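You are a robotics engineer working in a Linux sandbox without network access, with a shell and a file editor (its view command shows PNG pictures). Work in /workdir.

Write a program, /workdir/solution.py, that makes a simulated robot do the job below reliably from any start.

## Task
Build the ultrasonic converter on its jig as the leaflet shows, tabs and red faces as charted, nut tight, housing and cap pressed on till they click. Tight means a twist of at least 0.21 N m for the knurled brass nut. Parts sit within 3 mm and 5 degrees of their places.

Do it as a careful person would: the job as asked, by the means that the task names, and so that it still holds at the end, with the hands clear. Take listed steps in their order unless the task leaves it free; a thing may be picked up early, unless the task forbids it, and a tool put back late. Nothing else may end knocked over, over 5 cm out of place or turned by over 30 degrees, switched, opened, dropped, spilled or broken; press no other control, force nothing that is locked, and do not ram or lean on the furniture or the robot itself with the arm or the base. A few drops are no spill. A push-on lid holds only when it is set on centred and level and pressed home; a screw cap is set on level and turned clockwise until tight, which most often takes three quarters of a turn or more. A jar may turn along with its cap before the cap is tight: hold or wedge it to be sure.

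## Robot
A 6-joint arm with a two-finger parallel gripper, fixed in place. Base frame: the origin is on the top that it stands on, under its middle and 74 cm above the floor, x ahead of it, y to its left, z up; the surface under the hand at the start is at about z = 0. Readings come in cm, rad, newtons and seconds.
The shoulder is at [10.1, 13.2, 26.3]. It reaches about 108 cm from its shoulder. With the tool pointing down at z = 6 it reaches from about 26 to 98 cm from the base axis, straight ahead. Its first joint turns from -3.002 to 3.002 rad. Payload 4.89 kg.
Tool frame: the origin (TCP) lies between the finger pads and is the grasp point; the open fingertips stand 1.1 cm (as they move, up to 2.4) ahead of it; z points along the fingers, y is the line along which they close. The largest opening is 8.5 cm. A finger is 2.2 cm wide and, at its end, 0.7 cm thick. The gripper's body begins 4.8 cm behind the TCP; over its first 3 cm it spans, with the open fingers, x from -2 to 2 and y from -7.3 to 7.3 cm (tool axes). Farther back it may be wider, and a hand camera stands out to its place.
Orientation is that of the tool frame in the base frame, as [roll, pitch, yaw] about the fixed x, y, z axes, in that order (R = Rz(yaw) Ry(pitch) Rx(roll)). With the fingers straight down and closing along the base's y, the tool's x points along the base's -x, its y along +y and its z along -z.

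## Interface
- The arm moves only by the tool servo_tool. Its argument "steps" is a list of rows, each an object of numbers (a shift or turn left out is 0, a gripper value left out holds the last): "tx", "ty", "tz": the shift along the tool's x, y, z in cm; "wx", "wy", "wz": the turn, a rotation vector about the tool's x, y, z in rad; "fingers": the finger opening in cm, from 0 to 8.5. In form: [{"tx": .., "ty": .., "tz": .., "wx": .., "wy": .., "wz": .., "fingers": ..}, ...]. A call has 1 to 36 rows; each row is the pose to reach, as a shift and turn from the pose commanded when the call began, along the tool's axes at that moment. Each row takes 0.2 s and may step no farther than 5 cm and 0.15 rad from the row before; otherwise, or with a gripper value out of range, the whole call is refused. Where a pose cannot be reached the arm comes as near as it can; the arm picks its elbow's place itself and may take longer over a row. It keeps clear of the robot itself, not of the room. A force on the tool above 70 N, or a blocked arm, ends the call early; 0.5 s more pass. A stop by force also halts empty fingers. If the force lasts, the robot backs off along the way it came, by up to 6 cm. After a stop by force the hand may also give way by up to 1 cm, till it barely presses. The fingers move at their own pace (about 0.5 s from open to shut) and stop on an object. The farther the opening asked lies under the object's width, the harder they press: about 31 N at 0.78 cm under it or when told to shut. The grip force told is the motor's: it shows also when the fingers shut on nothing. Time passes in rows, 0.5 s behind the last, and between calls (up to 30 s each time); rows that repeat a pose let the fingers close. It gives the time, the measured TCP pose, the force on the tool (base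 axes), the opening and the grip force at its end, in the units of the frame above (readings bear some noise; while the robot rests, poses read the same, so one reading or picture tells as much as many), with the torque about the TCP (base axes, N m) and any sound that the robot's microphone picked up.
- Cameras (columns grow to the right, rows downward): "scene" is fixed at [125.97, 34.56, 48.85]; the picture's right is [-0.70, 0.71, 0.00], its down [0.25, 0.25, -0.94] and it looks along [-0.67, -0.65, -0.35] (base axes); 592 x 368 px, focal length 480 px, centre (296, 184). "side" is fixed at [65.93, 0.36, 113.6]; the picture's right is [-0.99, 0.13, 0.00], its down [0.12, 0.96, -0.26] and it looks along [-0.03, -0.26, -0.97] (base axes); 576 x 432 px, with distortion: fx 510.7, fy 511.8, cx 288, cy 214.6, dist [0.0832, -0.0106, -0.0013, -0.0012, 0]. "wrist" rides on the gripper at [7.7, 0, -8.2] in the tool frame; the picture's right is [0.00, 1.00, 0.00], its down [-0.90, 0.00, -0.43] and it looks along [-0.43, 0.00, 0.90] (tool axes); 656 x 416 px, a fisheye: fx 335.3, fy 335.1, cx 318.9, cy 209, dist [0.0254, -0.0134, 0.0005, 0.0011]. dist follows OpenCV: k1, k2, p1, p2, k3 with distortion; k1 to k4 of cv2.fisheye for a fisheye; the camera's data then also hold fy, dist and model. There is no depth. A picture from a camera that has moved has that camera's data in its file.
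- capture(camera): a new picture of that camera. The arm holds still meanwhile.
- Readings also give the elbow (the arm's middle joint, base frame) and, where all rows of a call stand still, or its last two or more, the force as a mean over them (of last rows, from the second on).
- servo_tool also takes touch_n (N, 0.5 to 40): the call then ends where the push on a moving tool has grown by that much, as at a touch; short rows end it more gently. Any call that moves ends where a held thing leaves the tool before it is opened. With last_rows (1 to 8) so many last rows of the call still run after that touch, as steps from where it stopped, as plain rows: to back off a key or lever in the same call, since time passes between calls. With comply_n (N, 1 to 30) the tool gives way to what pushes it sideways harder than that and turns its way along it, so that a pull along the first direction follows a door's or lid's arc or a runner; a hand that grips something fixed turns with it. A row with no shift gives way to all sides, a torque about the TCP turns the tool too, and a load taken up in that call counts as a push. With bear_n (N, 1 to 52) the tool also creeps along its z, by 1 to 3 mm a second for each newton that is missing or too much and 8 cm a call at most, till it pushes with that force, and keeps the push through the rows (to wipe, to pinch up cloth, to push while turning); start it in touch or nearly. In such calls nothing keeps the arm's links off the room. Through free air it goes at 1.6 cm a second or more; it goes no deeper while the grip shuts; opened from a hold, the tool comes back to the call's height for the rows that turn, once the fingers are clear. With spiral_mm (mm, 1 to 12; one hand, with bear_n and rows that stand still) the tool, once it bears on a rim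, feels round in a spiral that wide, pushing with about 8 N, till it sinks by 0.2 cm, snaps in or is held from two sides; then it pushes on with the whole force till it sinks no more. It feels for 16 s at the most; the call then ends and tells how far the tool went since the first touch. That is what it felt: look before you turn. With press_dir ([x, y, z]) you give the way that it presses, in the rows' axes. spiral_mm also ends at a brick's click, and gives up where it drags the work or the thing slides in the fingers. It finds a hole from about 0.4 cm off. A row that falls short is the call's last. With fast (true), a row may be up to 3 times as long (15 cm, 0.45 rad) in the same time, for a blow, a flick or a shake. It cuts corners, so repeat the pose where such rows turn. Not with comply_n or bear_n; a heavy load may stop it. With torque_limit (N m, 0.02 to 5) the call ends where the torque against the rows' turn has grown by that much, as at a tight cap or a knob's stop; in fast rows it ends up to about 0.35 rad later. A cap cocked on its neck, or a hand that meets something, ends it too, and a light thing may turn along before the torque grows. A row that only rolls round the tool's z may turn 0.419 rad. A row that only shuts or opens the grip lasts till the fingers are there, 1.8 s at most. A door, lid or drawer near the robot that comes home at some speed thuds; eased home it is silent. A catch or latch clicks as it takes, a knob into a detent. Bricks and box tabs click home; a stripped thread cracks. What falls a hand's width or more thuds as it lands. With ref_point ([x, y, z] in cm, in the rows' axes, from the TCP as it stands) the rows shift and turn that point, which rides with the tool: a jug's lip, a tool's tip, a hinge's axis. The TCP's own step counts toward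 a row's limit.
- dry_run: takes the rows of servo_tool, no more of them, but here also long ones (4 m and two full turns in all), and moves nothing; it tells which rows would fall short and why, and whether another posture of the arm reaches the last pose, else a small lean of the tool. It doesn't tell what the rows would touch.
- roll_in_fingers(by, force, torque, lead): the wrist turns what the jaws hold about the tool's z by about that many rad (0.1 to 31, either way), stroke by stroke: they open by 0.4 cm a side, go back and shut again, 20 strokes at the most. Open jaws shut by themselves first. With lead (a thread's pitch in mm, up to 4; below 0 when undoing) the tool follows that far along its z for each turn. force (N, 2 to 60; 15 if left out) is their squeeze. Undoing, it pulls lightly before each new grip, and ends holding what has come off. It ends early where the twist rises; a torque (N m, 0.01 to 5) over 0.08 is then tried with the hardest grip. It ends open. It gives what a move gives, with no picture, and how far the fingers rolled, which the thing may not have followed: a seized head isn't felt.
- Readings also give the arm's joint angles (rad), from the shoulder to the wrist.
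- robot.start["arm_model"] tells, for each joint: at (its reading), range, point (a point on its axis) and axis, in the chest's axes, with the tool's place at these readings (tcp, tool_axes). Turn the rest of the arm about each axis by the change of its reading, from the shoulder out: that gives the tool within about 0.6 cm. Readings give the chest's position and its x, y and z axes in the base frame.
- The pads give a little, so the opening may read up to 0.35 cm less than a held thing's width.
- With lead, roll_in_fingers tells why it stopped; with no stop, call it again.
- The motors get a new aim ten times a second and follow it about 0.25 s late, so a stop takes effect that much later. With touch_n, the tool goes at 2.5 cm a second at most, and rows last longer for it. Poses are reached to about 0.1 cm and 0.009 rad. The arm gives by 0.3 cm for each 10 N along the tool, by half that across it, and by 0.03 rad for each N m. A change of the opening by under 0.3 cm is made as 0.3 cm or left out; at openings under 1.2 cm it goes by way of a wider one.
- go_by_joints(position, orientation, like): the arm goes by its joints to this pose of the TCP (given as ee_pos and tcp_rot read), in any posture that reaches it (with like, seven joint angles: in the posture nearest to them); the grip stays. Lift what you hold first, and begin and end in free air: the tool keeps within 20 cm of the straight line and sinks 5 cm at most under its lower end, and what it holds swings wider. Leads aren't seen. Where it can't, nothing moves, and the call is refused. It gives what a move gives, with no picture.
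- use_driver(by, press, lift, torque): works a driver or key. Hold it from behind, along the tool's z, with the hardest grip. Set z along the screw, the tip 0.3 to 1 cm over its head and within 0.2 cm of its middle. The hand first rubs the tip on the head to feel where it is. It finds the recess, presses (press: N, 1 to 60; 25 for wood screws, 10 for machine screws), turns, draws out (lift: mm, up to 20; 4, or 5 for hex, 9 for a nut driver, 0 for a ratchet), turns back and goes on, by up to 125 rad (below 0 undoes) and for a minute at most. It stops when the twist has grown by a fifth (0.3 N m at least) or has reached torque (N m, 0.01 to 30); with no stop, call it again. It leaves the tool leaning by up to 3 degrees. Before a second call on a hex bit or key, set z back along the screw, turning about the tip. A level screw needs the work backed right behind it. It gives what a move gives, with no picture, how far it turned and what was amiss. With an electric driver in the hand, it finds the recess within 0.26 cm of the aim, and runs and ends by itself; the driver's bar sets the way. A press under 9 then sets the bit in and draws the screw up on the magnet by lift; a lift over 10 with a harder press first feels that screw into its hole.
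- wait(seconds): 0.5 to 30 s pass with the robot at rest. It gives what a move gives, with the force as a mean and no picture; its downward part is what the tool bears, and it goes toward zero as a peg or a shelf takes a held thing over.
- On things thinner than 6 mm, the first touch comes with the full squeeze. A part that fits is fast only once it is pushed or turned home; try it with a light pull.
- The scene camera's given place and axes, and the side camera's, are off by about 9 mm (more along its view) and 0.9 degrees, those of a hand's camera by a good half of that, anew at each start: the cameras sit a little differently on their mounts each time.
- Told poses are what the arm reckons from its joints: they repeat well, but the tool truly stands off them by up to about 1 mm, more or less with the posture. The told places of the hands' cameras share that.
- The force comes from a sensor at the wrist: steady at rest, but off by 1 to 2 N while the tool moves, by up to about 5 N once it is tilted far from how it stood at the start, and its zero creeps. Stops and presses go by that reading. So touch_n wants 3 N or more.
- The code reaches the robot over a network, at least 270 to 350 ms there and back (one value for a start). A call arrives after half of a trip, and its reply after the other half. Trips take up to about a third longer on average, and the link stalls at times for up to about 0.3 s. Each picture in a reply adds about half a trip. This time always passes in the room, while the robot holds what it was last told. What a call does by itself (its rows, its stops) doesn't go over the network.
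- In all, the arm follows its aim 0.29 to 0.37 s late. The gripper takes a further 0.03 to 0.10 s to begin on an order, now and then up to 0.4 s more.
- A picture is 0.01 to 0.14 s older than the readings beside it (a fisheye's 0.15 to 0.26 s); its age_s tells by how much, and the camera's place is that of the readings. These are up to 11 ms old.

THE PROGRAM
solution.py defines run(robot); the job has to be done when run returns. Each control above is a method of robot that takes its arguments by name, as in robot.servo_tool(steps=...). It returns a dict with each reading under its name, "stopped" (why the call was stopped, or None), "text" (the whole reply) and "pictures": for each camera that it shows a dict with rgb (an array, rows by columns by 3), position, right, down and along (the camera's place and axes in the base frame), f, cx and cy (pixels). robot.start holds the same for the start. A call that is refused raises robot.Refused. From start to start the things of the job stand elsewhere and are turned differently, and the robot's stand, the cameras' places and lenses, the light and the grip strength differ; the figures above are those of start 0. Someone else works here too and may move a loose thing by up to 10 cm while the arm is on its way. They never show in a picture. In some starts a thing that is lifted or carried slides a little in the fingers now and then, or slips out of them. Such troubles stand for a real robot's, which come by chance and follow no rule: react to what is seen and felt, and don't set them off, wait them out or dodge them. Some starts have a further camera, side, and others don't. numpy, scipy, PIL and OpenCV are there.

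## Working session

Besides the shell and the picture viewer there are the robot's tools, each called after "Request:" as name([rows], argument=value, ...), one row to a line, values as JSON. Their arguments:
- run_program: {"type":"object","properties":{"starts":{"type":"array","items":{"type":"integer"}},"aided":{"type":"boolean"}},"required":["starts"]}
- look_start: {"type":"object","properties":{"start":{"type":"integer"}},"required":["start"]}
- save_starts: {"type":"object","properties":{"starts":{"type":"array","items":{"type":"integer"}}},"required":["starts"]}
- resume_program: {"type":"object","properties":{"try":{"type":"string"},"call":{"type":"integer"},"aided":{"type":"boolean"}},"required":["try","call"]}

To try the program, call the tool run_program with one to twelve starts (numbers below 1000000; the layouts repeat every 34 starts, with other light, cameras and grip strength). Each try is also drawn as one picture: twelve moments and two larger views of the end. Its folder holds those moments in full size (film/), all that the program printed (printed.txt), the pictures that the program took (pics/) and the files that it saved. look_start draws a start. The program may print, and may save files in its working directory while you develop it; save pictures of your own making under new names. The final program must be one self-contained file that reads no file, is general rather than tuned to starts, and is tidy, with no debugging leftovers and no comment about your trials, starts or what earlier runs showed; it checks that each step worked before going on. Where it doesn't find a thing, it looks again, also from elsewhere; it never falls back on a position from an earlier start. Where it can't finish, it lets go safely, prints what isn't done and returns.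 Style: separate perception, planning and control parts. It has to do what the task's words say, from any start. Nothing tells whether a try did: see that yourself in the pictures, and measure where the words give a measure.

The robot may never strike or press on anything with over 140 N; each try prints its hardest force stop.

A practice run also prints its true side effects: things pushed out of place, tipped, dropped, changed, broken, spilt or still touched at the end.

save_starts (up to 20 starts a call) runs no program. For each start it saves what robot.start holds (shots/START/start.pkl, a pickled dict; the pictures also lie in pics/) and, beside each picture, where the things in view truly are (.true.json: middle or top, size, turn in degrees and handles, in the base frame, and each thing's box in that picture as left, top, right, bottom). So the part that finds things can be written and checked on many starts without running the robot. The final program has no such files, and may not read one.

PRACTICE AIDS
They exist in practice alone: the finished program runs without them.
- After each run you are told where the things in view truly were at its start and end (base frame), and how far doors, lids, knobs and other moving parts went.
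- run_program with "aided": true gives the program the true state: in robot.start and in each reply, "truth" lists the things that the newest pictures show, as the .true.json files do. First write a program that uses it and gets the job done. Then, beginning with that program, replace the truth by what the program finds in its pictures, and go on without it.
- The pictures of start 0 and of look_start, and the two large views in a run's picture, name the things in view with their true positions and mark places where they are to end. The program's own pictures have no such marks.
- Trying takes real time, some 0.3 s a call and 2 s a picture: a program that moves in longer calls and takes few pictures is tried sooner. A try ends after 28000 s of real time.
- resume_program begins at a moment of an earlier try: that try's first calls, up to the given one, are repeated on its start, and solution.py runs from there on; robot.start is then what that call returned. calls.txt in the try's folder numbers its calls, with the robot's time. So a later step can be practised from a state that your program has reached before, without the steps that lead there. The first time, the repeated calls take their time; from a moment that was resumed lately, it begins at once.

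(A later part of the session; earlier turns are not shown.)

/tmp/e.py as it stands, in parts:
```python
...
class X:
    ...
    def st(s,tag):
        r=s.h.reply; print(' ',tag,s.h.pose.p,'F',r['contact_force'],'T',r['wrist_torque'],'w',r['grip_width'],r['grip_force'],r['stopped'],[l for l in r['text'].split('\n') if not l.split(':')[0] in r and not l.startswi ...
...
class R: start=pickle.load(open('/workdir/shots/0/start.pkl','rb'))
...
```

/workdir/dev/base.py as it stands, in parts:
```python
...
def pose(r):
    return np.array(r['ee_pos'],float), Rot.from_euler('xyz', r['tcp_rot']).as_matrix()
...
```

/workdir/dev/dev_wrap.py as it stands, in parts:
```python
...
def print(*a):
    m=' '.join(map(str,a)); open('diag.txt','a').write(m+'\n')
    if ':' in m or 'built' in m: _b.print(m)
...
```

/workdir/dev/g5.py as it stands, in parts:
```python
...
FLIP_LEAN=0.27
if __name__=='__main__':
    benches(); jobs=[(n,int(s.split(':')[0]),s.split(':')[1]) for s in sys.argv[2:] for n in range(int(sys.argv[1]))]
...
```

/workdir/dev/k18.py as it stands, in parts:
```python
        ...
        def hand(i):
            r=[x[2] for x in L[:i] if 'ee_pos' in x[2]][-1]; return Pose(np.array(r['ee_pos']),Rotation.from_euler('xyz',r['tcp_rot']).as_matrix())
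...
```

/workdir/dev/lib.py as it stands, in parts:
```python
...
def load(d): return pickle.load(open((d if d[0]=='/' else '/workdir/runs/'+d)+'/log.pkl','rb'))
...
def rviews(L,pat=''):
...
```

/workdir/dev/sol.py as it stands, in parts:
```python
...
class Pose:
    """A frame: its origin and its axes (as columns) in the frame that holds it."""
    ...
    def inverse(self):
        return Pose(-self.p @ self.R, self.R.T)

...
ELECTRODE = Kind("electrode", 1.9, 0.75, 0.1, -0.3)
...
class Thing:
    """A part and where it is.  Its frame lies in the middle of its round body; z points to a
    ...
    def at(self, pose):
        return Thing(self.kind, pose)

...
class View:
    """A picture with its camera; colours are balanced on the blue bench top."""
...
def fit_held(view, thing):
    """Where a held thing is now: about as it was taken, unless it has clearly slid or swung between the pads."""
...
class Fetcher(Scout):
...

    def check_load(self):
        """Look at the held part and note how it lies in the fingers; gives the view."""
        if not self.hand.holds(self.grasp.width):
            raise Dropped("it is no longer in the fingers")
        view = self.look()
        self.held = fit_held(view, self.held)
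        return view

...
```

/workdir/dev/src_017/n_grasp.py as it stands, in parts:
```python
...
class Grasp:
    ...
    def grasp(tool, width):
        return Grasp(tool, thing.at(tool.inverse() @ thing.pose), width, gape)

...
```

```bash
cd /workdir/dev; cat src/n_grasp.py; cat lib.py
```

```text
# ----------------------------------------------------------------------------
# Planning: how to take a thing and where to set it
# ----------------------------------------------------------------------------

STANDOFF = 7.0      # the fingers come and go from this far back
CAMERA = np.array([7.7, 0.0, -8.2])
TILTS = np.radians([0, 10, -10, 20, -20, 30, -30, 40, -40, 50, -50, 55, -55, 60, -60, 70, -70])


def pointing_down(facing, tilt=0.0):
    """Tool axes with the camera towards `facing`, and the fingers swung that way by `tilt`."""
    return turn(facing * UP) @ FLIPPED @ turn([0, tilt, 0])


def backed(tool, by):
    return tool.shifted(-by * tool.axis)


def holding(load, place):
    """The tool pose that brings a held thing to a place."""
    return place @ load.pose.inverse()


@dataclass
class Grasp:
    """A way to take a thing: the tool's pose, and the thing as it will lie in the tool frame."""
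    thing: Thing
    tool: Pose
    load: Thing
    width: float
    gape: float

    @property
    def opening(self):
        return self.width + self.gape

    @property
    def way_out(self):
        """Straight up off the peg or the bolt, then back along the fingers."""
        lifted = self.tool.shifted(max(1.5, (BOLT_TOP + 1 - self.thing.foot) * self.thing.on_bolt) * UP)
        return [lifted, backed(lifted, STANDOFF - 1.5)]

    @property
    def slant(self):
        """The swing about the closing line from the tool's -z to the thing's z."""
        return float(np.arctan2(self.load.pose.axis[0], -self.load.pose.axis[2]))

    def is_like(self, other):
        return np.linalg.norm(self.tool.p - other.tool.p) < 0.5 and self.tool.angle_to(other.tool) < 0.15

    def following(self, thing):
        return replace(self, thing=thing, tool=thing.pose @ self.thing.pose.inverse() @ self.tool)


def _across_lying(thing, facing, tilt, roll):
    """The pads go as low as the ground allows, and no nearer to the foot than standing it up will.

    `roll` swings the hand round the thing's axis."""
    kind, axes = thing.kind, pointing_down(facing, tilt)
    top = -np.sign(axes[:, 2] @ thing.pose.axis) * thing.pose.axis if kind.plain and tilt else thing.pose.axis
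    corners = np.array([[x, 0, fingertip(2 * kind.radius)] for x in (-1.1, 1.1)]) @ axes.T
    along = (-0.2 if kind is HOUSING else 0.2 - kind.height / 2) - (corners @ top).min()
    depth = min((kind.radius - 0.15 - (kind.radius + 1.1) * abs(np.sin(roll))) / np.cos(roll), 1.9)
    swing = turn(roll * thing.pose.axis)
    return Pose(thing.pose.p + along * top - (depth + corners[:, 2].min()) * swing @ UP, swing @ axes)


def _round_standing(thing, facing, tilt):
    kind = thing.kind
    frame = thing.pose.R if thing.pose.axis[2] > 0 else thing.pose.R @ FLIPPED
    axes, corner = frame @ pointing_down(facing, tilt), 0.8 * np.clip(tilt / 0.8, -1, 1)
    spot = thing.pose.p + (kind.grip - kind.height / 2) * frame[:, 2]
    return Pose(spot - axes @ [-corner, 0, fingertip(2 * kind.radius)], axes)


def _by_tab(thing, facing, tilt, inset):
    """A flat electrode can't be pinched off the ground, but the edges of its tab can."""
    axes = thing.pose.R @ pointing_down(facing, tilt)
    spot = thing.pose.out([TAB[0] - inset, 0, 0.2 + 1.1 * abs(np.sin(tilt))])
    return Pose(spot - axes @ [0, 0, fingertip(2 * TAB[1])], axes)


def _by_lowered_tab(thing, facing, tilt, aside, depth):
    """Upside down, the tab is taken from beside the disc's edge, or by its bend from just short of it."""
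    axes = thing.pose.R @ FLIPPED @ pointing_down(facing, tilt)
    tip = [-np.cos(facing) * aside, 0, fingertip(2 * TAB[1]) - depth]
    return Pose(thing.pose.out([ELECTRODE.radius, 0, 0]) - axes @ tip, axes)


def _off_the_ground(tool, openings, others):
    """The tool pose, raised between its pads till the fingers clear the bench, the boards and the plate."""
    slabs = [solid for solid in others if solid.pose.p[2] < BOARD[2] and isinstance(solid, Box)]
    gap = min(nearest(slabs, tool.out(finger_points(round(opening, 1)))) for opening in openings)
    way = UP - tool.R[2, 1] * tool.R[:, 1]
    return tool.shifted(max(0.0, 0.1 - gap) * way / max(way[2], 0.3))


def _pads_hold(grasp):
    """Whether enough of the thing's flank lies between the pads; of an electrode, its tab's edge but not its disc."""
    kind = grasp.load.kind

    def length_held(start, end, margin):
        points = grasp.load.pose.out(np.linspace(start, end, 21))
        inside = (np.abs(points[:, 0]) < 1.1 - 2 * margin) & (points[:, 2] < fingertip(grasp.width) - margin)
        return inside.mean() * np.linalg.norm(end - start)

    if kind is not ELECTRODE:
        return length_held(-kind.height / 2 * UP, kind.height / 2 * UP, 0.05) >= min(0.25 * kind.height, 1.0)
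    edge, bend = np.array([kind.radius - 0.07, 0, 0]), np.array([TAB[0], 0, 0])
    return (length_held(edge, bend, 0.05) + length_held(bend, bend + TAB[2] * UP, 0.05) >= 0.4
            and not length_held(-edge, edge, -0.03))


def _raw_grasps(thing, tilt, roll, gape, others):
    """With a roll, the pads meet an electrode askew and set it straight as they shut."""
    width = 2 * (TAB[1] if thing.kind is ELECTRODE else thing.kind.radius)
    if thing.kind is ELECTRODE and thing.pose.axis[2] > 0:
        insets = (-0.15, 0.65) if roll else (-0.15,)
        tools = [_by_tab(thing, facing, tilt, inset) for facing in (np.pi, 0) for inset in insets]
    elif thing.kind is ELECTRODE:
        tools = [_by_lowered_tab(thing, facing, tilt, *reach) for facing in (np.pi, 0) for reach in ((1.2, 1.0), (0.3, -0.08))]
    elif thing.lying:
        tools = [_across_lying(thing, bearing(thing.pose.axis) + way, tilt, roll) for way in (0, np.pi)]
    else:
        tools = [_round_standing(thing, facing, tilt) for facing in np.radians(np.arange(0, 360, 15))]
    tip = Pose(fingertip(width) * UP)
    skew = tip @ Pose(np.zeros(3), turn([roll * (thing.kind is ELECTRODE), 0, 0])) @ tip.inverse()
    tools = [_off_the_ground(tool @ skew, (width, width + gape), others) for tool in tools]
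    return filter(_pads_hold, (Grasp(thing.at(thing.pose), tool, thing.at(skew @ tool.inverse() @ thing.pose), width, gape)
                               for tool in tools))


def find_grasps(bench, thing, wanted, rolls=(0.0,)):
    """The wanted ways to take a thing, about the best first; they are worked out as they are asked for."""
    others = bench.solids()
    for gape, arm_gap in ((1.5, 1.0), (0.7, 0.7)):
        for lean in np.unique(np.abs(TILTS)):
            found = []
            tilts = TILTS[np.abs(TILTS) == lean]
            for grasp in (g for tilt in tilts for roll in rolls for g in _raw_grasps(thing, tilt, roll, gape, others)):
                tool = grasp.tool
                stations = [tool, backed(tool, 3), backed(tool, STANDOFF), *grasp.way_out]
                if (wanted(grasp) and all(joints_for(pose) is not None for pose in stations)
                        and finger_room(tool, grasp.opening, thing.solids()) > 0.05
                        and finger_room(tool, grasp.width, others) > 0.03
                        and all(has_room(pose, grasp.opening, others, 0.05, arm_gap) for pose in stations)):
                    found.append(grasp)
            yield from sorted(found, key=lambda g: _awkwardness(g, others))


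def _awkwardness(grasp, others):
    joints = joints_for(grasp.tool)
    fingers = grasp.tool.out(finger_points(round(grasp.opening, 1)))
    beside = min(solid.distance(fingers).min() for solid in others)
    cost = 3 * max(0, 1.0 - beside) + max(0, 4 - arm_room(joints, others)) + 0.1 * abs(joints[5])
    cost += 0.5 * (grasp.tool.R[2, 0] < -0.1) + 5 * abs(grasp.tool.R[2, 1])
    return cost + 2 * (grasp.load.kind is ELECTRODE and grasp.load.pose.p[0] < 0)


def hover_rise(step):
    """How far over its seat a part is clear of the bolt, or the cap of the connector."""
    top = STEPS[0][1] + HOUSING.height + CONNECTOR[1] if step.kind is CAP else BOLT_TOP
    return top + 1.0 - step.foot


def release_gap(grasp, place):
    """How far over its seat a thing is let go, so that the fingertips stay above what is there."""
    tips = holding(grasp.load, place).out(grid([-1.1, 1.1], [0], fingertip(grasp.width)))
    return max(0.0, place.p[2] - grasp.load.kind.height / 2 + 0.12 - tips[:, 2].min())


def plan_fitting(bench, grasp, step):
    """A pose of the part on its seat, in the jig's frame, for which the hand has room all the way down."""
    solids, options = bench.solids(), []
    face = FLIPPED if step.face == EITHER and abs(grasp.slant) > np.pi / 2 else np.eye(3)
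    for yaw in np.radians(np.arange(0, 360, 15)) if step.tab is None else [0]:
        seat = Pose(step.seat.p, turn(yaw * UP) @ step.seat.R @ face)
        tool = holding(grasp.load, bench.jig @ seat).shifted(release_gap(grasp, seat) * UP)
        if all(has_room(tool.shifted(f * hover_rise(step) * UP), grasp.opening, solids, 0.02) for f in (0, 0.5, 1.2)):
            joints, across = joints_for(tool), abs(tool.R[:, 1] @ bench.jig.R[:, 0])
            options.append((3 * across + 0.3 * abs(joints[5]) + abs(joints[4] - np.pi / 2), seat))
    return min(options, key=lambda o: o[0])[1] if options else None


def upright_tilt(grasp, step):
    """The tool's tilt when it holds the thing the right way up."""
    turns = [0, np.pi] if step.face == EITHER else [0 if step.face > 0 else np.pi]
    return min((wrap(grasp.slant + t) for t in turns), key=abs)


def fits_on(step, grasp, slack=0.0):
    """Whether the grasp will do at the jig; what is screwed or pressed on is held from straight above."""
    return abs(upright_tilt(grasp, step)) < slack + (0.03 if step.kind in FASTENED else 0.55)


def righting_leans(step, thing):
    """The leans at which to let a thing go so that it ends upright or, if upside down, at least on its side.

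    Short of its tipping lean it falls on its foot by itself."""
    kind = thing.kind
    if thing.is_way_up(step):
        return [0.0]
    if thing.lying:
        return [0.0] + [0.5 * kind.tipping] * (kind.height < 2 * kind.radius)
    return [0.85 * kind.tipping] * (kind.height < 1) + [np.pi / 2] * (kind.height > 0.5)


def righting_tilts(step, lean, steepest, grasp):
    """The tool tilts at which the held thing has this lean."""
    return [tilt for tilt in wrap(upright_tilt(grasp, step) + np.unique([lean, -lean])) if -0.8 < tilt < steepest]


def level_tilts(thing, grasp):
    """The least tool tilt at which the thing would be set down squarely, about the way up that it is."""
    quarters = round(np.arccos(np.clip(thing.pose.axis[2], -1, 1)) / (np.pi / 2))
    if thing.kind is ELECTRODE and quarters:
        return [np.arcsin(grasp.tool.R[2, 0])]
    return [min((wrap(grasp.slant + way * quarters * np.pi / 2) for way in (1, -1)), key=abs)]


def free_spots(bench):
    """Spots on the bench with room round them and for the arm, about the handiest first."""
    solids, given = bench.solids(), []
    spots = bench.jig.out(grid(np.arange(-39, 40, 3), np.arange(-21, 10, 3), 0.0))
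    gaps = np.min([solid.distance(spots + UP) for solid in solids + STAND], 0)
    strain = np.abs(np.linalg.norm(spots[:, :2] - SHOULDER[:2], axis=1) - 58) + 30 * ramp(spots[:, 0], 15, -5)
    costs = 0.1 * strain + 0.03 * np.linalg.norm(spots - bench.jig.p, axis=1) + np.maximum(0, 10 - gaps)
    for spot in spots[np.argsort(costs)]:
        over = Pose(spot + 6 * UP, pointing_down(bearing(SHOULDER - spot)))
        if all(level_gap(spot, other) > 5 for other in given) and has_room(over, 0.0, solids, 1.0, 2.0):
            given.append(spot)
            yield spot


def fitting_grasps(bench, thing, step):
    """The ways to take a thing with which it can go straight to its seat."""
    return (grasp for grasp in find_grasps(bench, thing, partial(fits_on, step)) if plan_fitting(bench, grasp, step))


def _parkings_at(spot, grasp, tilts, solids):
    """The ways to set a held thing on a spot with the tool at one of these tilts, the handiest first."""
    options = []
    for tilt in tilts:
        for facing in np.radians(np.arange(0, 360, 20)):
            parked = grasp.load.at(Pose(spot, pointing_down(facing, tilt) @ grasp.load.pose.R))
            parked = parked.at(parked.pose.shifted(-parked.foot * UP))
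            tool = holding(grasp.load, parked.pose)
            if joints_for(tool) is None:
                continue
            drop = max(0.0, 0.1 - finger_room(tool, grasp.width, []))
            stations = [pose.shifted(drop * UP) for pose in (tool, tool.shifted(3 * UP), backed(tool, STANDOFF))]
            if (drop < 0.8 and nearest(solids, parked.points + UP) > 0.9
                    and all(has_room(pose, grasp.opening, solids, 0.05) for pose in stations)):
                joints = joints_for(stations[0])
                cost = abs(joints[4] - np.pi / 2) + 0.2 * abs(joints[5]) + max(0, 5 - arm_room(joints, solids))
                options.append((cost, parked))
    return [parked for _, parked in sorted(options, key=lambda o: o[0])]


def _is_handy(bench, thing, step):
    """Whether a thing that rests so can be brought to its seat, or at least stood up."""
    if thing.is_way_up(step):
        return any(fitting_grasps(bench, thing, step))
    return any(find_grasps(bench, thing, partial(righting_tilts, step, righting_leans(step, thing)[-1], 1.15)))


def find_parkings(bench, grasp, tilts, step):
    """Poses in which to set a held thing down, with the tool at one of these tilts, so that it is better to take."""
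    def options(spot):
        found = _parkings_at(spot, grasp, tilts, bench.solids())
        return found if found and (found[0].lying or found[0].kind is ELECTRODE) else found[:1]

    for parked in islice((parked for spot in islice(free_spots(bench), 12) for parked in options(spot)), 60):
        topples = 0.1 < parked.lean < 0.9 * parked.kind.tipping and parked.pose.axis[2] * step.face >= 0
        if topples or _is_handy(bench, parked, step):
            yield parked.pose


@dataclass
class Plan:
    """Take a thing and bring it to its seat; or, given a rule for the tool's tilts, park it for a better grasp."""
    thing: Thing
    grasp: Grasp
    parking: callable = None


def plan_handling(bench, things, step):
    """Plans that bring one of the things to its seat, or else stand it up, or else move it; about the best first."""
    rests = [bench.without(thing) for thing in things]
    for thing, rest in zip(things, rests):
        yield from (Plan(thing, grasp) for grasp in islice(fitting_grasps(rest, thing, step), 6))
    for thing, rest in zip(things, rests):
        stages = [(partial(righting_tilts, step, lean, steepest), [0.0])
                  for lean in righting_leans(step, thing) for steepest in (1.1, 1.32)]
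        rolls = (0.05, 0.2, 0.35) if thing.kind is ELECTRODE else (0.2, 0.35, 0.5) if thing.lying else ()
        stages += [(partial(level_tilts, thing), sorted({roll, -roll})) for roll in (0.0, *rolls)]
        for tilts, rolls in stages:
            parks = {}
            for grasp in islice(find_grasps(rest, thing, tilts, rolls), 30):
                hold = round(grasp.slant, 1), grasp.gape
                if hold not in parks and len(parks) < 4:
                    parks[hold] = any(find_parkings(rest, grasp, tilts(grasp), step))
                if parks.get(hold):
                    yield Plan(thing, grasp, tilts)


def plan_drags(bench, thing):
    """For a thing that can't be gripped: poses of the shut fingertips on its top, each with a pull to more open ground."""
    solids, goal = bench.solids() + STAND, next(free_spots(bench), bench.jig.p)
    body = thing.points + 0.3 * UP

    def cost(pull):
        gaps = [min(solid.distance(body + f * pull).min() for solid in solids) for f in (0.15, 0.4, 0.7, 1.0)]
        return 0.15 * level_gap(thing.pose.p + pull, goal) - min(gaps[-1], 3) - 10 * min(0, *gaps)

    top = thing.pose.p + min(thing.pose.p[2] - thing.foot, thing.kind.height / 2 / max(np.cos(thing.lean), 0.1)) * UP
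    for pull in sorted(4.0 * heading(np.arange(16) * np.pi / 8), key=cost)[:3]:
        for tilt in TILTS[:-2]:
            for facing in bearing(pull) + np.pi / 6 * np.array([0, 6, 1, 7, -1, 5, 2, 8, -2, 4, 3, 9]):
                axes = pointing_down(facing, tilt)
                tool = Pose(top - axes @ [-1.1 * np.sign(tilt), 0, fingertip(0)], axes)
                stations = [pose.shifted(f * pull) for pose in (tool, backed(tool, STANDOFF)) for f in (0, 0.5, 1)]
                if all(has_room(pose, 0.0, bench.solids(), 0.03) for pose in stations):
                    yield tool, pull


def find_viewpoints(bench, joints, target, distance, tilts, facings=None, opening=8.5, sight=0.26):
    """Tool poses from which the hand camera has a clear view of a point, the handiest first.

    The first of the tilts is the one wished for.  The point is to show `sight` rad from the tool's z, towards the fingers."""
    solids, screens, found = bench.solids(), replace(bench, jig=None, built=[]).fixtures(), []
    for tilt in tilts:
        for facing in np.radians(np.arange(0, 360, 20)) if facings is None else facings:
            axes = pointing_down(facing, tilt)
            eye = target - distance * axes @ [-np.sin(sight), 0, np.cos(sight)]
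            tool = Pose(eye - axes @ CAMERA, axes)
            if has_room(tool, opening, solids, 2.0, 2.0) and in_sight(eye, target + UP, screens, 0.5):
                found.append((4 * abs(tilt - tilts[0]) + 0.4 * np.abs(joints_for(tool) - joints).sum(), tool))
    return [tool for _, tool in sorted(found, key=lambda f: f[0])]


from sol import *
import pickle,time,glob,os,sys
np.set_printoptions(precision=2,suppress=True,linewidth=200)
KINDS={'white insulating sleeve':SLEEVE,'copper electrode':ELECTRODE,'piezo ring':RING,'steel back mass':MASS,'thick washer':WASHER,'knurled brass nut':NUT,'black converter housing':HOUSING,'red dust cap':CAP}
def load(d): return pickle.load(open((d if d[0]=='/' else '/workdir/runs/'+d)+'/log.pkl','rb'))
def views(L,tag=None,mount=None):
    out=[]; s=L[0][2]
    for i,(n,k,d,t) in enumerate(L):
        if 'ee_pos' in d: s=d
        if n=='capture' and 'wrist' in d['pictures'] and (tag is None or t.startswith(tag)):
            v=View(d['pictures']['wrist'],mount,Pose(np.array(s['ee_pos']),Rotation.from_euler('xyz',s['tcp_rot']).as_matrix()),s['grip_width'])
            v.truth=d.get('truth',[]); v.tag=t; v.index=i; v.raw=d['pictures']['wrist']['rgb']; out.append(v)
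    return out
def canvas(v,sc=1): return cv2.resize(np.clip(v.image,0,255).astype(np.uint8),None,fx=sc,fy=sc,interpolation=cv2.INTER_CUBIC)
def dots(im,v,P,sc=1,col=(255,255,0),r=10):
    for u in v.project(P): cv2.circle(im,tuple(np.round(((np.clip(u,-99,999)+.5)*sc-.5)*16).astype(int)),r,col,-1,cv2.LINE_AA,4)
    return im
def draw(im,v,outline,pose,sc=1,col=(255,255,0)):
    P=pose.out(outline(pose.into(v.pose.p))[:,:3]); return dots(im,v,P[v.shows(P)],sc,col)
def crop(im,v,p,half,sc=1):
    u=(v.project(np.array(p,float))*sc).astype(int); h=int(half*sc); im=np.pad(im,((h,h),(h,h),(0,0))); u=np.clip(u,0,[im.shape[1]-2*h,im.shape[0]-2*h]); return np.ascontiguousarray(im[u[1]:u[1]+2*h,u[0]:u[0]+2*h])
def text(im,s): cv2.putText(im,s,(3,12),0,.42,(255,255,0)); return im
def sheet(ims,cols,out='/workdir/v/a.png'):
    h=max(i.shape[0] for i in ims); w=max(i.shape[1] for i in ims)
    ims=[np.pad(i,((0,h-i.shape[0]),(0,w-i.shape[1]),(0,0))) for i in ims]
    while len(ims)%cols: ims.append(ims[0]*0)
    cv2.imwrite(out,np.vstack([np.hstack(ims[i:i+cols]) for i in range(0,len(ims),cols)])[...,::-1])

def cached(s):
    fn='/workdir/dev/cache/%s.pkl'%s
    name='013_start%d'%s if isinstance(s,int) else s
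    L=load(name); V=views(L)
    if not os.path.exists(fn):
        os.makedirs('/workdir/dev/cache',exist_ok=True)
        f=calibrate([v for v in V if v.tag=='jig'][-5:]); pickle.dump((f.pose.p,f.pose.R,f.mount),open(fn,'wb'))
    p,R,m=pickle.load(open(fn,'rb'))
    for v in V: v.remount(m)
    T={}
    for v in V:
        for x in v.truth: T[(x['name'],tuple(x['centre']))]=x
    return Pose(p,R),V,list(T.values())
STARTS=[0,1,3,4,5,6,7,8,9,10,11]
M0=np.array([0.02,-0.21,0.44,-0.011,0.006,-0.002])
def old(run):
    out=[]
    for r in pickle.load(open('/workdir/runs/%s_start0/log.pkl'%run,'rb')):
        if 'wrist' not in r['pictures']: continue
        s=r['state']; v=View(r['pictures']['wrist'],M0,Pose(np.array(s['ee_pos']),Rotation.from_euler('xyz',s['tcp_rot']).as_matrix()),s['grip_width']); v.tag=r['tag']; v.truth=r.get('truth',[]); out.append(v)
    return out
def true_thing(x):
    K=KINDS[x['name']]; c=np.array(x['centre'],float); yaw=np.radians(x['yaw'])
    if K is HOUSING and x['tilt']==90:
        a=heading(yaw); return Thing(K,Pose(np.r_[(c-0.65*a)[:2],2.85],np.stack([-UP,np.cross(a,-UP),a],1)))
    if K is ELECTRODE: c=c-0.25*heading(yaw)
    c[2]=x['foot_top_z'][0]+K.height/2
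    return Thing(K,Pose(c,turn(yaw*UP)@turn([np.radians(x['tilt']),0,0])))

import sol as _sol
ALLK={k.name:k for k in KINDS.values()}
def thaw(x):
    if isinstance(x,tuple) and len(x)==2 and x[0]=='Kind': return ALLK[x[1]]
    if isinstance(x,tuple) and len(x)==2 and isinstance(x[1],dict):
        C=getattr(_sol,x[0]); return C(**{k:thaw(x[1].get(k)) for k in C.__dataclass_fields__})
    if isinstance(x,list): return [thaw(y) for y in x]
    return x
def rviews(L,pat=''):
    import re
    out=[]
    for v in views(L):
        if re.search(pat,v.tag):
            st={k:thaw(x) for k,x in L[v.index][2].get('state',{}).items()}
            v.st=st; v.bench=st.get('bench'); v.grasp=st.get('grasp')
            if st.get('mount') is not None: v.remount(st['mount'])
            out.append(v)
    return out
def last(s): return os.path.basename(sorted(glob.glob('/workdir/runs/*_start%d'%s))[-1])
```

```bash
cd /workdir/dev; export OMP_NUM_THREADS=1; sed -n 30,189p src/c_view.py; cat src/d_edges.py
```

```text
        tint = (b - r) / (b + r + 10)
        bench = pixels[(tint > 0.06) & (tint < 0.26) & (g > r) & (g < b + 3) & (g > 50)]
        if len(bench) < 200:
            return image
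        bench = bench[bench[:, 1] >= np.percentile(bench[:, 1], 30)]
        return image * (BENCH_RGB / np.median(bench, 0)).astype(np.float32)

    def _unshaded(self, image):
        """Brighten the shade under the plate of the robot's stand till the bench looks as it does elsewhere."""
        height, width = image.shape[:2]
        small = cv2.resize(image, (width // 4, height // 4), interpolation=cv2.INTER_AREA)
        ground = self.on_level(4 * np.indices(small.shape[1::-1]).T + 1.5, 0.0)
        shaded = ramp(STAND[0].distance(ground), 9.5, 7.5)
        weights = shaded * in_sight(self.pose.p, ground, STAND) * ramp(blueness(small), 0.06, 0.1)
        sums = np.dstack([0.7 * BENCH_RGB[1] * weights, small[..., 1] * weights])
        sums = cv2.GaussianBlur(sums, (0, 0), 1) + 0.03 * cv2.GaussianBlur(sums, (0, 0), 5) + 0.02
        gain = 1 + shaded * np.clip(sums[..., 0] / sums[..., 1] - 1, 0, 4)
        return image * cv2.resize(gain.astype(np.float32), (width, height))[..., None]

    def _fisheye(self, theta):
        k, t2 = self.dist, theta * theta
        return 1 + t2 * (k[0] + t2 * (k[1] + t2 * (k[2] + t2 * k[3])))

    def _distort(self, xy):
        k1, k2, p1, p2, k3 = self.dist
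        x, y = xy[..., 0], xy[..., 1]
        r2 = np.minimum(x * x + y * y, 2.0)
        gain = 1 + r2 * (k1 + r2 * (k2 + r2 * k3))
        return np.stack([x * gain + 2 * p1 * x * y + p2 * (r2 + 2 * x * x),
                         y * gain + p1 * (r2 + 2 * y * y) + 2 * p2 * x * y], -1)

    def project(self, points):
        local = self.pose.into(points)
        if self.model == "fisheye":
            r = np.hypot(local[..., 0], local[..., 1]) + 1e-9
            theta = np.arctan2(r, local[..., 2])
            xy = local[..., :2] * (theta * self._fisheye(np.minimum(theta, 1.4)) / r)[..., None]
        else:
            xy = local[..., :2] / np.maximum(local[..., 2:], 1e-3)
            if self.dist is not None:
                xy = self._distort(xy)
        return xy * self.focal + self.centre

    def rays(self, pixels):
        seen = (np.asarray(pixels, float) - self.centre) / self.focal
        if self.model == "fisheye":
            r = np.linalg.norm(seen, axis=-1, keepdims=True) + 1e-9
            theta = r
            for _ in range(6):
                theta = r / self._fisheye(theta)
            local = np.concatenate([seen * np.sin(theta) / r, np.cos(theta)], -1)
        else:
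            xy = seen
            for _ in range(0 if self.dist is None else 6):
                xy = xy + seen - self._distort(xy)
            local = np.concatenate([xy, np.ones_like(xy[..., :1])], -1)
        return unit(local @ self.pose.R.T)

    def on_level(self, pixels, z):
        """Where these pixels' rays meet the level z."""
        rays = self.rays(pixels)
        reach = (z - self.pose.p[2]) / np.minimum(rays[..., 2], -1e-3)
        return self.pose.p + rays * reach[..., None]

    def shows(self, points, margin=0.1):
        """Which points lie in the picture and are not behind the fingers."""
        uv = self.project(points)
        height, width = self.image.shape[:2]
        seen = ((uv > 3) & (uv < [width - 4, height - 4])).all(-1)
        if self.model == "fisheye":
            seen &= np.linalg.norm((uv - self.centre) / self.focal, axis=-1) < 1.05
        if self.hand is not None:
            eye, ends = self.hand.into(self.pose.p), self.hand.into(points)
            for low, high in finger_boxes(self.opening):
                seen &= ~crosses_box(eye, ends, low - margin, high + margin)
        return seen

    def is_near(self, points):
        """Which points are near enough for small things to be made out."""
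        return np.linalg.norm(points - self.pose.p, axis=-1) < 58

    def sample(self, pixels, blur=cv2.INTER_LINEAR):
        """Colours at an array of pixel positions."""
        flat = np.asarray(pixels, np.float32).reshape(-1, 2)
        rows = -(-len(flat) // 1024)
        grid = np.resize(flat, (rows, 1024, 2))
        colours = cv2.remap(self.image, grid, None, blur, borderMode=cv2.BORDER_REPLICATE)
        return colours.reshape(-1, 3)[:len(flat)].reshape(np.shape(pixels)[:-1] + (3,))

    def colours(self, points):
        return self.sample(self.project(points))

    @cached_property
    def edge_maps(self):
        """How clear an edge is at each pixel (0 to 1), for eight directions across it."""
        smooth = cv2.GaussianBlur(self.image, (0, 0), 0.8)
        down, right = np.gradient(smooth, axis=(0, 1))
        slopes = [np.linalg.norm(np.cos(a) * right + np.sin(a) * down, axis=-1) for a in np.arange(8) * np.pi / 8]
        slopes = np.array(slopes, np.float32) / (smooth.mean(-1) + 60)
        return np.maximum(slopes - np.roll(slopes, 4, 0), 0) / (slopes + 0.05)


def ramp(value, zero, one):
    return np.clip((value - zero) / (one - zero), 0, 1)


def blueness(c):
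    return (c[..., 2] - c[..., 0]) / (c[..., 2] + c[..., 0] + 15)


def is_bench(c):
    return ramp(blueness(c), 0.06, 0.11) * ramp(c[..., 1], 30, 45)


def is_green(c):
    return ramp((c[..., 1] - np.maximum(c[..., 0], c[..., 2])) / (c[..., 1] + 15), 0.03, 0.12)


def hue(c):
    """For a warm colour: 0 at red, 1 at yellow."""
    return (c[..., 1] - c[..., 2]) / np.maximum(c[..., 0] - c[..., 2], 1)


def is_red(c):
    return ramp((c[..., 0] - c[..., 1]) / (c[..., 0] + 15), 0.15, 0.35) * ramp(hue(c), 0.29, 0.18)


def is_copper(c):
    return ramp(-blueness(c), 0.08, 0.2) * ramp(hue(c), 0.18, 0.28) * ramp(hue(c), 0.65, 0.52)


def is_coppery(c):
    """Copper in any light; in deep shade it is as red as paint."""
    return ramp(-blueness(c), 0.08, 0.2) * ramp(hue(c), 0.08, 0.2) * ramp(hue(c), 0.68, 0.56)


def is_brass(c):
    return ramp(-blueness(c), 0.15, 0.3) * ramp(hue(c), 0.48, 0.58)


def is_ivory(c):
    return ramp(-blueness(c), 0.05, 0.11) * ramp(hue(c), 0.55, 0.7) * ramp(c[..., 1], 70, 100)


def is_neutral(c):
    return (1 - is_bench(c)) * ramp((largest(c) + largest(-c)) / (largest(c) + 15), 0.35, 0.22)


def is_white(c):
    return is_neutral(c) * ramp(largest(c), 95, 135)


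def is_dark(c):
    return is_neutral(c) * ramp(largest(c), 150, 115)


def is_black(c):
    return is_neutral(c) * ramp(largest(c), 105, 80)


# ----------------------------------------------------------------------------
# Perception: laying a thing's edges on the pictures
#
# An outline is a function from the eye's place to rows of (point, direction),
# all in the thing's own frame.
# ----------------------------------------------------------------------------

MOUNT_SPREAD = np.array([0.6, 0.6, 0.6, 0.015, 0.015, 0.015])


def _circle(radius, z, count):
    angles = np.linspace(0, 2 * np.pi, count, endpoint=False)
    return np.c_[radius * heading(angles) + z * UP, heading(angles + np.pi / 2)]


def _stroke(start, end, count):
    points = np.linspace(start, end, 2 * count + 1)[1::2]
    return np.c_[points, np.tile(unit(np.subtract(end, start)), (count, 1))]


def _rectangle(low, high, z, count):
    corners = [(low[0], low[1], z), (high[0], low[1], z), (high[0], high[1], z), (low[0], high[1], z)]
    return np.vstack([_stroke(corners[i - 1], corners[i], count) for i in range(4)])


def _flanks(radius, low, high, eye, count):
    """The two lines along which a cylinder turns away from the eye."""
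    half = np.arccos(min(radius / (np.hypot(eye[0], eye[1]) + 1e-9), 1))
    feet = radius * heading(bearing(eye) + np.array([half, -half]))
    return np.vstack([_stroke(foot + low * UP, foot + high * UP, count if half > 0.3 else 0) for foot in feet])


class Probe:
    """The contrast along short lines across a thing's edges in one view."""
    STEP = 0.25

    def __init__(self, view, outline, pose, reach, others=()):
        edges = outline(pose.into(view.pose.p))
        points = pose.out(edges[:, :3])
        seen = view.shows(points) & in_sight(view.pose.p, points, others, 0.03)
        self.share = seen.mean()
        self.points = points = points[seen]
        pixels = view.project(points)
        rates = np.stack([(view.project(points + 0.01 * e) - pixels) * 100 for e in np.eye(3)], -1)
        along = unit(np.einsum("nij,nj->ni", rates, edges[seen, 3:] @ pose.R.T))
        self.normals = along[:, ::-1] * [-1, 1]
        self.rates = np.einsum("ni,nij->nj", self.normals, rates)
        steps = np.arange(-reach - 1.5, reach + 1.51, self.STEP)
        self.steps = steps[3:-3]
        if not len(points):
            self.contrast = np.zeros((0, len(self.steps)))
            return
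        lines = pixels[:, None] + self.normals[:, None] * steps[:, None]
        colours = sum(view.sample(lines + side * along[:, None], cv2.INTER_CUBIC) for side in (-1, 0, 1)) / 3
        change = np.linalg.norm(colours[:, 6:] - colours[:, :-6], axis=-1)
        self.contrast = cv2.GaussianBlur(change / (colours[:, 3:-3].mean(-1) + 60), (0, 0), 1.2, sigmaY=0.01)

    def nearest_edges(self, reach):
        """For each line, where the likeliest edge lies (in pixels) and how clear it is (0 to 1)."""
        c = self.contrast
        peaks = np.zeros_like(c)
        peaks[:, 1:-1] = np.where((c[:, 1:-1] >= c[:, 2:]) & (c[:, 1:-1] > c[:, :-2]), c[:, 1:-1], 0)
        best = np.clip(np.argmax(np.sqrt(peaks) * np.exp(-0.5 * (self.steps / reach) ** 2), 1), 1, c.shape[1] - 2)
        rows = np.arange(len(c))
        before, at, after = c[rows, best - 1], c[rows, best], c[rows, best + 1]
        fraction = np.clip(0.5 * (before - after) / (before - 2 * at + after - 1e-9), -1, 1)
        return self.steps[best] + self.STEP * fraction, ramp(peaks[rows, best], 0.03, 0.12)


@dataclass
class Fit:
    pose: Pose
    support: float          # the share of the edges that the pictures bear out
    mount: np.ndarray = None


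def slide(view, outline, pose, reach, ways=np.eye(3)[:2], others=()):
    """Shift a pose along two directions, by up to `reach` pixels, to where its edges are clearest."""
    probe = Probe(view, outline, pose, 1.5 * reach, others)
    if len(probe.points) < 8:
        return pose
    rates = probe.rates @ np.transpose(ways)
    sizes = np.maximum(np.abs(rates).max(0), 0.3 * np.abs(rates).max())
    shifts = grid(*[np.arange(-reach, reach + 0.1, 0.75) / size for size in sizes], 0)[:, :2]
    at = np.clip((shifts @ rates.T - probe.steps[0]) / probe.STEP + 0.5, 0, len(probe.steps) - 1).astype(int)
    clearness = probe.contrast / (probe.contrast + 0.15)
    return pose.shifted(shifts[clearness[np.arange(len(rates)), at].mean(1).argmax()] @ ways)


def fit_edges(views, outline, pose, spread, reaches=(4, 2.5, 1.5, 1.5), others=(), axes=np.eye(3), mount=None):
    """Refine a pose on the views' edges.

    `spread` tells how far it may be off: shifts along `axes`, then turns about them.  Given a
    `mount`, the camera's place on the hand is refined too."""
    stiffness = np.diag(1 / np.r_[spread, MOUNT_SPREAD] ** 2)
    moved = np.zeros(12)
    for reach in reaches:
        rows, gaps, weights = [], [], []
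        for view in views:
            probe = Probe(view, outline, pose, reach, others)
            gap, weight = probe.nearest_edges(reach)
            lever = np.cross(probe.points - pose.p, probe.rates)
            eye_lever = np.cross(probe.points - view.pose.p, probe.rates)
            camera = -np.c_[probe.rates @ view.pose.R, eye_lever @ view.pose.R] * (mount is not None)
            rows.append(np.c_[probe.rates @ axes, lever @ axes, camera])
            gaps.append(gap)
            weights.append(weight)
        rows, gaps, weights = np.vstack(rows), np.concatenate(gaps), np.concatenate(weights)
        step = np.zeros(12)
        for scale in (1.0, 0.6, 0.4, 0.3, 0.3):
            trust = 2 * weights / (1 + ((gaps - rows @ step) / (scale * reach)) ** 2)
            step = np.linalg.solve(rows.T * trust @ rows + stiffness, rows.T @ (trust * gaps) - stiffness @ moved)
        moved += step
        pose = Pose(pose.p + axes @ step[:3], turn(axes @ step[3:6]) @ pose.R)
        if mount is not None:
            mount = mount + step[6:]
            for view in views:
                view.remount(mount)
    borne_out = weights * ramp(np.abs(gaps - rows @ step), 1.2, 0.6)
    return Fit(pose, float(borne_out.sum() / (len(borne_out) + 4)), mount)
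```

```bash
cd /workdir/dev; export OMP_NUM_THREADS=1; cat > n1.py <<'EOF'
from lib import *
# collect all held-electrode views with their priors
out=[]
for d in sorted(glob.glob('/workdir/runs/03[03]_start*'))+sorted(glob.glob('/workdir/runs/02[1-9]_start*')):
    if not os.path.exists(d+'/log.pkl'): continue
    try:
        L=load(d); V=rviews(L,'check_load')
    except Exception as e: print(d,repr(e)[:80]); continue
    n=0
    for v in V:
        if v.grasp is not None and v.grasp.load is not None and v.grasp.load.kind is ELECTRODE:
            pic=L[v.index][2]['pictures']['wrist']
            out.append(dict(run=os.path.basename(d),index=v.index,tag=v.tag,pic=pic,mount=v.st['mount'],hand=(v.hand.p,v.hand.R),opening=v.opening,load=(v.grasp.load.pose.p,v.grasp.load.pose.R),
                loose=[(t.kind.name,t.pose.p,t.pose.R) for t in v.bench.loose+v.bench.built])); n+=1
    if V:
        T=V[0].hand.inverse()@V[0].told
        print(os.path.basename(d),n,T.p,T.R[:,2].round(4))
    del L,V
pickle.dump(out,open('helde.pkl','wb')); print(len(out))
EOF
python n1.py | tail -30
```

```text
033_start233 6 [ 7.61 -0.06 -8.16] [-0.43 -0.    0.9 ]
033_start234 6 [ 7.74  0.1  -8.14] [-0.43 -0.    0.9 ]
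033_start235 6 [ 7.72  0.08 -8.18] [-0.43 -0.    0.9 ]
033_start236 5 [ 7.64  0.06 -8.17] [-0.43  0.    0.9 ]
033_start237 4 [ 7.73  0.01 -8.17] [-0.43 -0.    0.9 ]
033_start238 4 [ 7.73  0.09 -8.12] [-0.43  0.    0.9 ]
033_start239 4 [ 7.65  0.04 -8.15] [-0.43 -0.    0.9 ]
021_start18 7 [ 7.64 -0.06 -8.15] [-0.43 -0.    0.9 ]
021_start24 5 [ 7.62  0.04 -8.16] [-0.43  0.    0.9 ]
021_start26 8 [ 7.72 -0.06 -8.15] [-0.43 -0.    0.9 ]
021_start29 12 [ 7.81  0.06 -8.15] [-0.43 -0.    0.9 ]
021_start30 5 [ 7.7   0.09 -8.19] [-0.43  0.    0.9 ]
021_start31 6 [ 7.73  0.06 -8.17] [-0.43  0.    0.9 ]
021_start32 4 [ 7.78  0.02 -8.17] [-0.43 -0.    0.9 ]
021_start39 4 [ 7.67  0.08 -8.16] [-0.43 -0.    0.9 ]
021_start43 6 [ 7.77  0.03 -8.15] [-0.43  0.    0.9 ]
021_start51 10 [ 7.73 -0.08 -8.16] [-0.43  0.    0.9 ]
027_start102 5 [ 7.64 -0.09 -8.17] [-0.43  0.    0.9 ]
027_start103 9 [ 7.6   0.04 -8.15] [-0.43  0.    0.9 ]
027_start104 5 [ 7.62  0.02 -8.16] [-0.43 -0.    0.9 ]
027_start105 5 [ 7.66  0.09 -8.13] [-0.43 -0.    0.9 ]
027_start106 8 [ 7.7  -0.04 -8.19] [-0.43  0.    0.9 ]
027_start107 13 [ 7.8  -0.02 -8.19] [-0.43  0.    0.9 ]
027_start108 5 [ 7.73  0.11 -8.14] [-0.43  0.    0.9 ]
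027_start109 5 [ 7.58 -0.01 -8.17] [-0.43 -0.    0.9 ]
027_start110 5 [ 7.76 -0.07 -8.16] [-0.43  0.    0.9 ]
027_start111 6 [ 7.7   0.06 -8.15] [-0.43  0.    0.9 ]
027_start112 5 [ 7.65  0.06 -8.15] [-0.43  0.    0.9 ]
027_start113 5 [ 7.65  0.06 -8.16] [-0.43  0.    0.9 ]
276
```

Request:
save_starts(starts=[251])

```text
shots/251: start.pkl, pics/000_scene.true.json, pics/000_wrist.true.json, pics/000_side.true.json
```

```bash
cd /workdir/dev; export OMP_NUM_THREADS=1; cat > n2.py <<'EOF'
from lib import *
C=pickle.load(open('helde.pkl','rb'))
def mkview(c): return View(c['pic'],c['mount'],Pose(*c['hand']),c['opening'])
if __name__=='__main__':
  for c in C:
    v=mkview(c); ld=Thing(ELECTRODE,Pose(*c['load'])); held=ld.at(v.hand@ld.pose)
    if ld.pose.p[0]>=0: continue
    new=fit_held(v,held); n=v.hand.inverse()@new.pose
    rv=np.degrees(Rotation.from_matrix(n.R@ld.pose.R.T).as_rotvec())
    print(c['run'][1:3],c['run'][9:],c['index'],c['tag'][10:40].replace('check_load',''),'o%.2f'%c['opening'],ld.pose.p,(n.p-ld.pose.p),rv.round(1))
EOF
python n2.py > o_n2.txt; wc -l o_n2.txt; grep "^3[03]" o_n2.txt | cut -c1-130 | head -70
```

```text
86 o_n2.txt
30 217 88 1:_bring/_aim//look o0.99 [-2.55  0.    2.57] [-0.12  0.16 -0.01] [-0.  -0.3 -0.4]
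30 217 90 1:_bring/_aim//look o0.99 [-2.57  0.06  3.46] [ 0.   -0.01  0.  ] [1.  0.1 8.9]
30 217 92 1:_bring/_aim//look o0.99 [-2.56  0.05  3.46] [-0.31  0.1  -0.66] [ -0.3  -9.9 -12.2]
30 217 118 1:_bring/_aim//look o0.99 [-2.55  0.    2.64] [-0.06  0.16 -0.  ] [ 0.   0.1 -0.6]
30 217 120 1:_bring//look o0.99 [-2.56 -0.06  3.56] [ 0.01  0.08 -1.  ] [ 0.9 -2.5 16.1]
30 217 123 1:_bring/_aim//look o0.99 [-2.5  -0.    3.56] [-0.36  0.04 -0.49] [ 0.3 -7.2 17.2]
30 217 146 1:_bring/_aim//look o0.99 [-2.51  0.    2.61] [-0.15  0.05 -0.01] [-0.  -0.2  2.1]
30 217 224 3:_bring/_aim//look o0.99 [-2.53  0.    2.62] [-0.08  0.04 -0.  ] [-0.   0.3  1.3]
30 217 226 3:_bring//look o0.99 [-2.54 -0.02  3.53] [-0.18  0.09 -0.72] [ 0.3 -6.2 14.5]
30 217 229 3:_bring/_aim//look o0.99 [-2.48  0.04  3.53] [-0.36  0.   -0.49] [ 0.3 -7.6 14.9]
30 217 252 3:_bring/_aim//look o0.99 [-2.56  0.    2.62] [ 0.45 -0.01  0.89] [ 0.7 21.2  4.5]
30 217 254 3:_bring/_aim//look o0.99 [-2.58  0.1   1.99] [0.09 0.01 0.01] [-0.   0.6 -0.2]
30 217 260 3:_bring//look o0.99 [-2.45  0.11  3.  ] [0.33 0.06 0.58] [-0.5 16.6 -2.8]
30 217 263 3:_bring/_aim//look o0.99 [-2.49 -0.09  2.57] [0.23 0.04 0.78] [-0.5  4.6 -2.2]
30 217 265 3:_bring//look o0.99 [-2.31  0.06  3.59] [0.03 0.02 0.  ] [-0.1  0.3 -0.5]
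30 217 300 3:_bring/_aim//look o0.99 [-2.53  0.    2.61] [-0.07  0.05 -0.  ] [-0.   0.1  1.5]
30 217 365 4:_bring/fetch/park/ o0.99 [-1.77 -0.    3.71] [0.13 0.02 0.01] [ 2.7 -0.2  3.2]
30 218 87 1:_bring/_aim//look o1.00 [-2.54 -0.    2.63] [ 0.1  -0.11  0.01] [0.  1.4 0.3]
30 218 129 1:_bring//look o1.00 [-2.43 -0.11  2.64] [ 0.06 -0.25  0.01] [0.3 1.  8.6]
30 218 132 1:_bring/_aim//look o1.00 [-2.38 -0.36  2.65] [-0.   -0.03  0.  ] [0.1 0.5 1. ]
30 218 225 3:_bring/_aim//look o1.00 [-2.52  0.    2.6 ] [0.02 0.03 0.  ] [-0.   0.4 -1.2]
30 220 54 1:_bring/_aim//look o1.01 [-2.55  0.    2.68] [-0.09 -0.02 -0.  ] [-0.   0.  -2.1]
30 221 54 1:_bring/_aim//look o1.01 [-2.57  0.    2.58] [-0.22  0.   -0.01] [-0.  -0.5  1.2]
30 221 130 3:_bring/_aim//look o1.01 [-2.49  0.    2.58] [-0.02 -0.03 -0.  ] [ 0.  -0.1 -2.2]
30 223 53 1:_bring/_aim//look o0.99 [-2.5   0.    2.59] [-0.01  0.07 -0.  ] [-0.   0.2 -2.4]
30 223 136 3:_bring/_aim//look o0.99 [-2.53  0.    2.64] [ 0.15 -0.    0.01] [0.  0.2 0.1]
30 224 54 1:_bring/_aim//look o1.00 [-2.52  0.    2.63] [ 0.03 -0.01  0.  ] [-0.  -0.2  1.9]
30 224 135 3:_bring/_aim//look o1.00 [-2.59  0.    2.6 ] [-0.07 -0.07  0.3 ] [ 0.2 -1.9 -2.6]
30 225 74 1:_bring/_aim//look o0.99 [-2.53 -0.    2.67] [ 0.14 -0.09  0.  ] [ 0.  -0.2  3.3]
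30 225 76 1:_bring/_aim//look o0.99 [-2.39 -0.09  2.67] [ 0.02 -0.02  0.  ] [ 0.  -0.2  0.6]
30 225 153 3:_bring/_aim//look o0.99 [-2.5   0.    2.64] [-0.04 -0.01 -0.  ] [ 0.  -0.1  0. ]
30 225 248 4:_bring/fetch/park/ o0.99 [-1.57  0.    3.92] [ 0.07 -0.    0.  ] [-0.   1.4  0. ]
30 227 55 1:_bring/_aim//look o0.99 [-2.58  0.    2.64] [-0.14 -0.19 -0.01] [-0.  -0.9  0.9]
30 227 135 3:_bring/_aim//look o0.99 [-2.51  0.    2.63] [-0.05  0.   -0.  ] [ 0.  -0.3 -2.6]
33 228 53 1:_bring/_aim//look o1.01 [-2.62  0.    2.6 ] [-0.15 -0.2  -0.01] [-0.  -0.7  1.5]
33 228 129 3:_bring/_aim//look o1.01 [-2.5   0.    2.66] [-0.01 -0.01 -0.  ] [ 0.  -0.2 -3.6]
33 228 131 3:_bring/_aim//look o1.01 [-2.51 -0.01  2.66] [ 0.   -0.01 -0.  ] [ 0.  -0.4  0.6]
33 235 56 1:_bring/_aim//look o0.99 [-2.51  0.    2.65] [-0.04  0.04 -0.  ] [ 0.  -0.   1.5]
33 235 132 3:_bring/_aim//look o0.99 [-2.49 -0.    2.58] [-0.08 -0.08 -0.01] [-0.  -0.6  6.6]
33 235 134 3:_bring/_aim//look o0.99 [-2.57 -0.08  2.57] [-0.04 -0.02 -0.  ] [ 0.  -0.5 -1. ]
33 236 65 1:_bring/_aim//look o0.99 [-2.58  0.    2.58] [-0.09  0.08 -0.  ] [-0.  -0.3  1.9]
33 236 145 3:_bring/_aim//look o0.99 [-2.55 -0.    2.67] [-0.08  0.22 -0.  ] [ 0.  -0.3 -1.4]
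33 237 54 1:_bring/_aim//look o1.00 [-2.6  -0.    2.65] [0.05 0.03 0.  ] [-0.   0.6  0.3]
33 237 131 3:_bring/_aim//look o1.00 [-2.55 -0.    2.62] [-0.09 -0.   -0.  ] [-0.  -0.3 -0.4]
33 239 54 1:_bring/_aim//look o1.00 [-2.55 -0.    2.66] [-0.08  0.06 -0.01] [-0.  -0.5  2.1]
33 239 132 3:_bring/_aim//look o1.00 [-2.5   0.    2.67] [-0.08 -0.01 -0.01] [ 0. -1.  1.]
```

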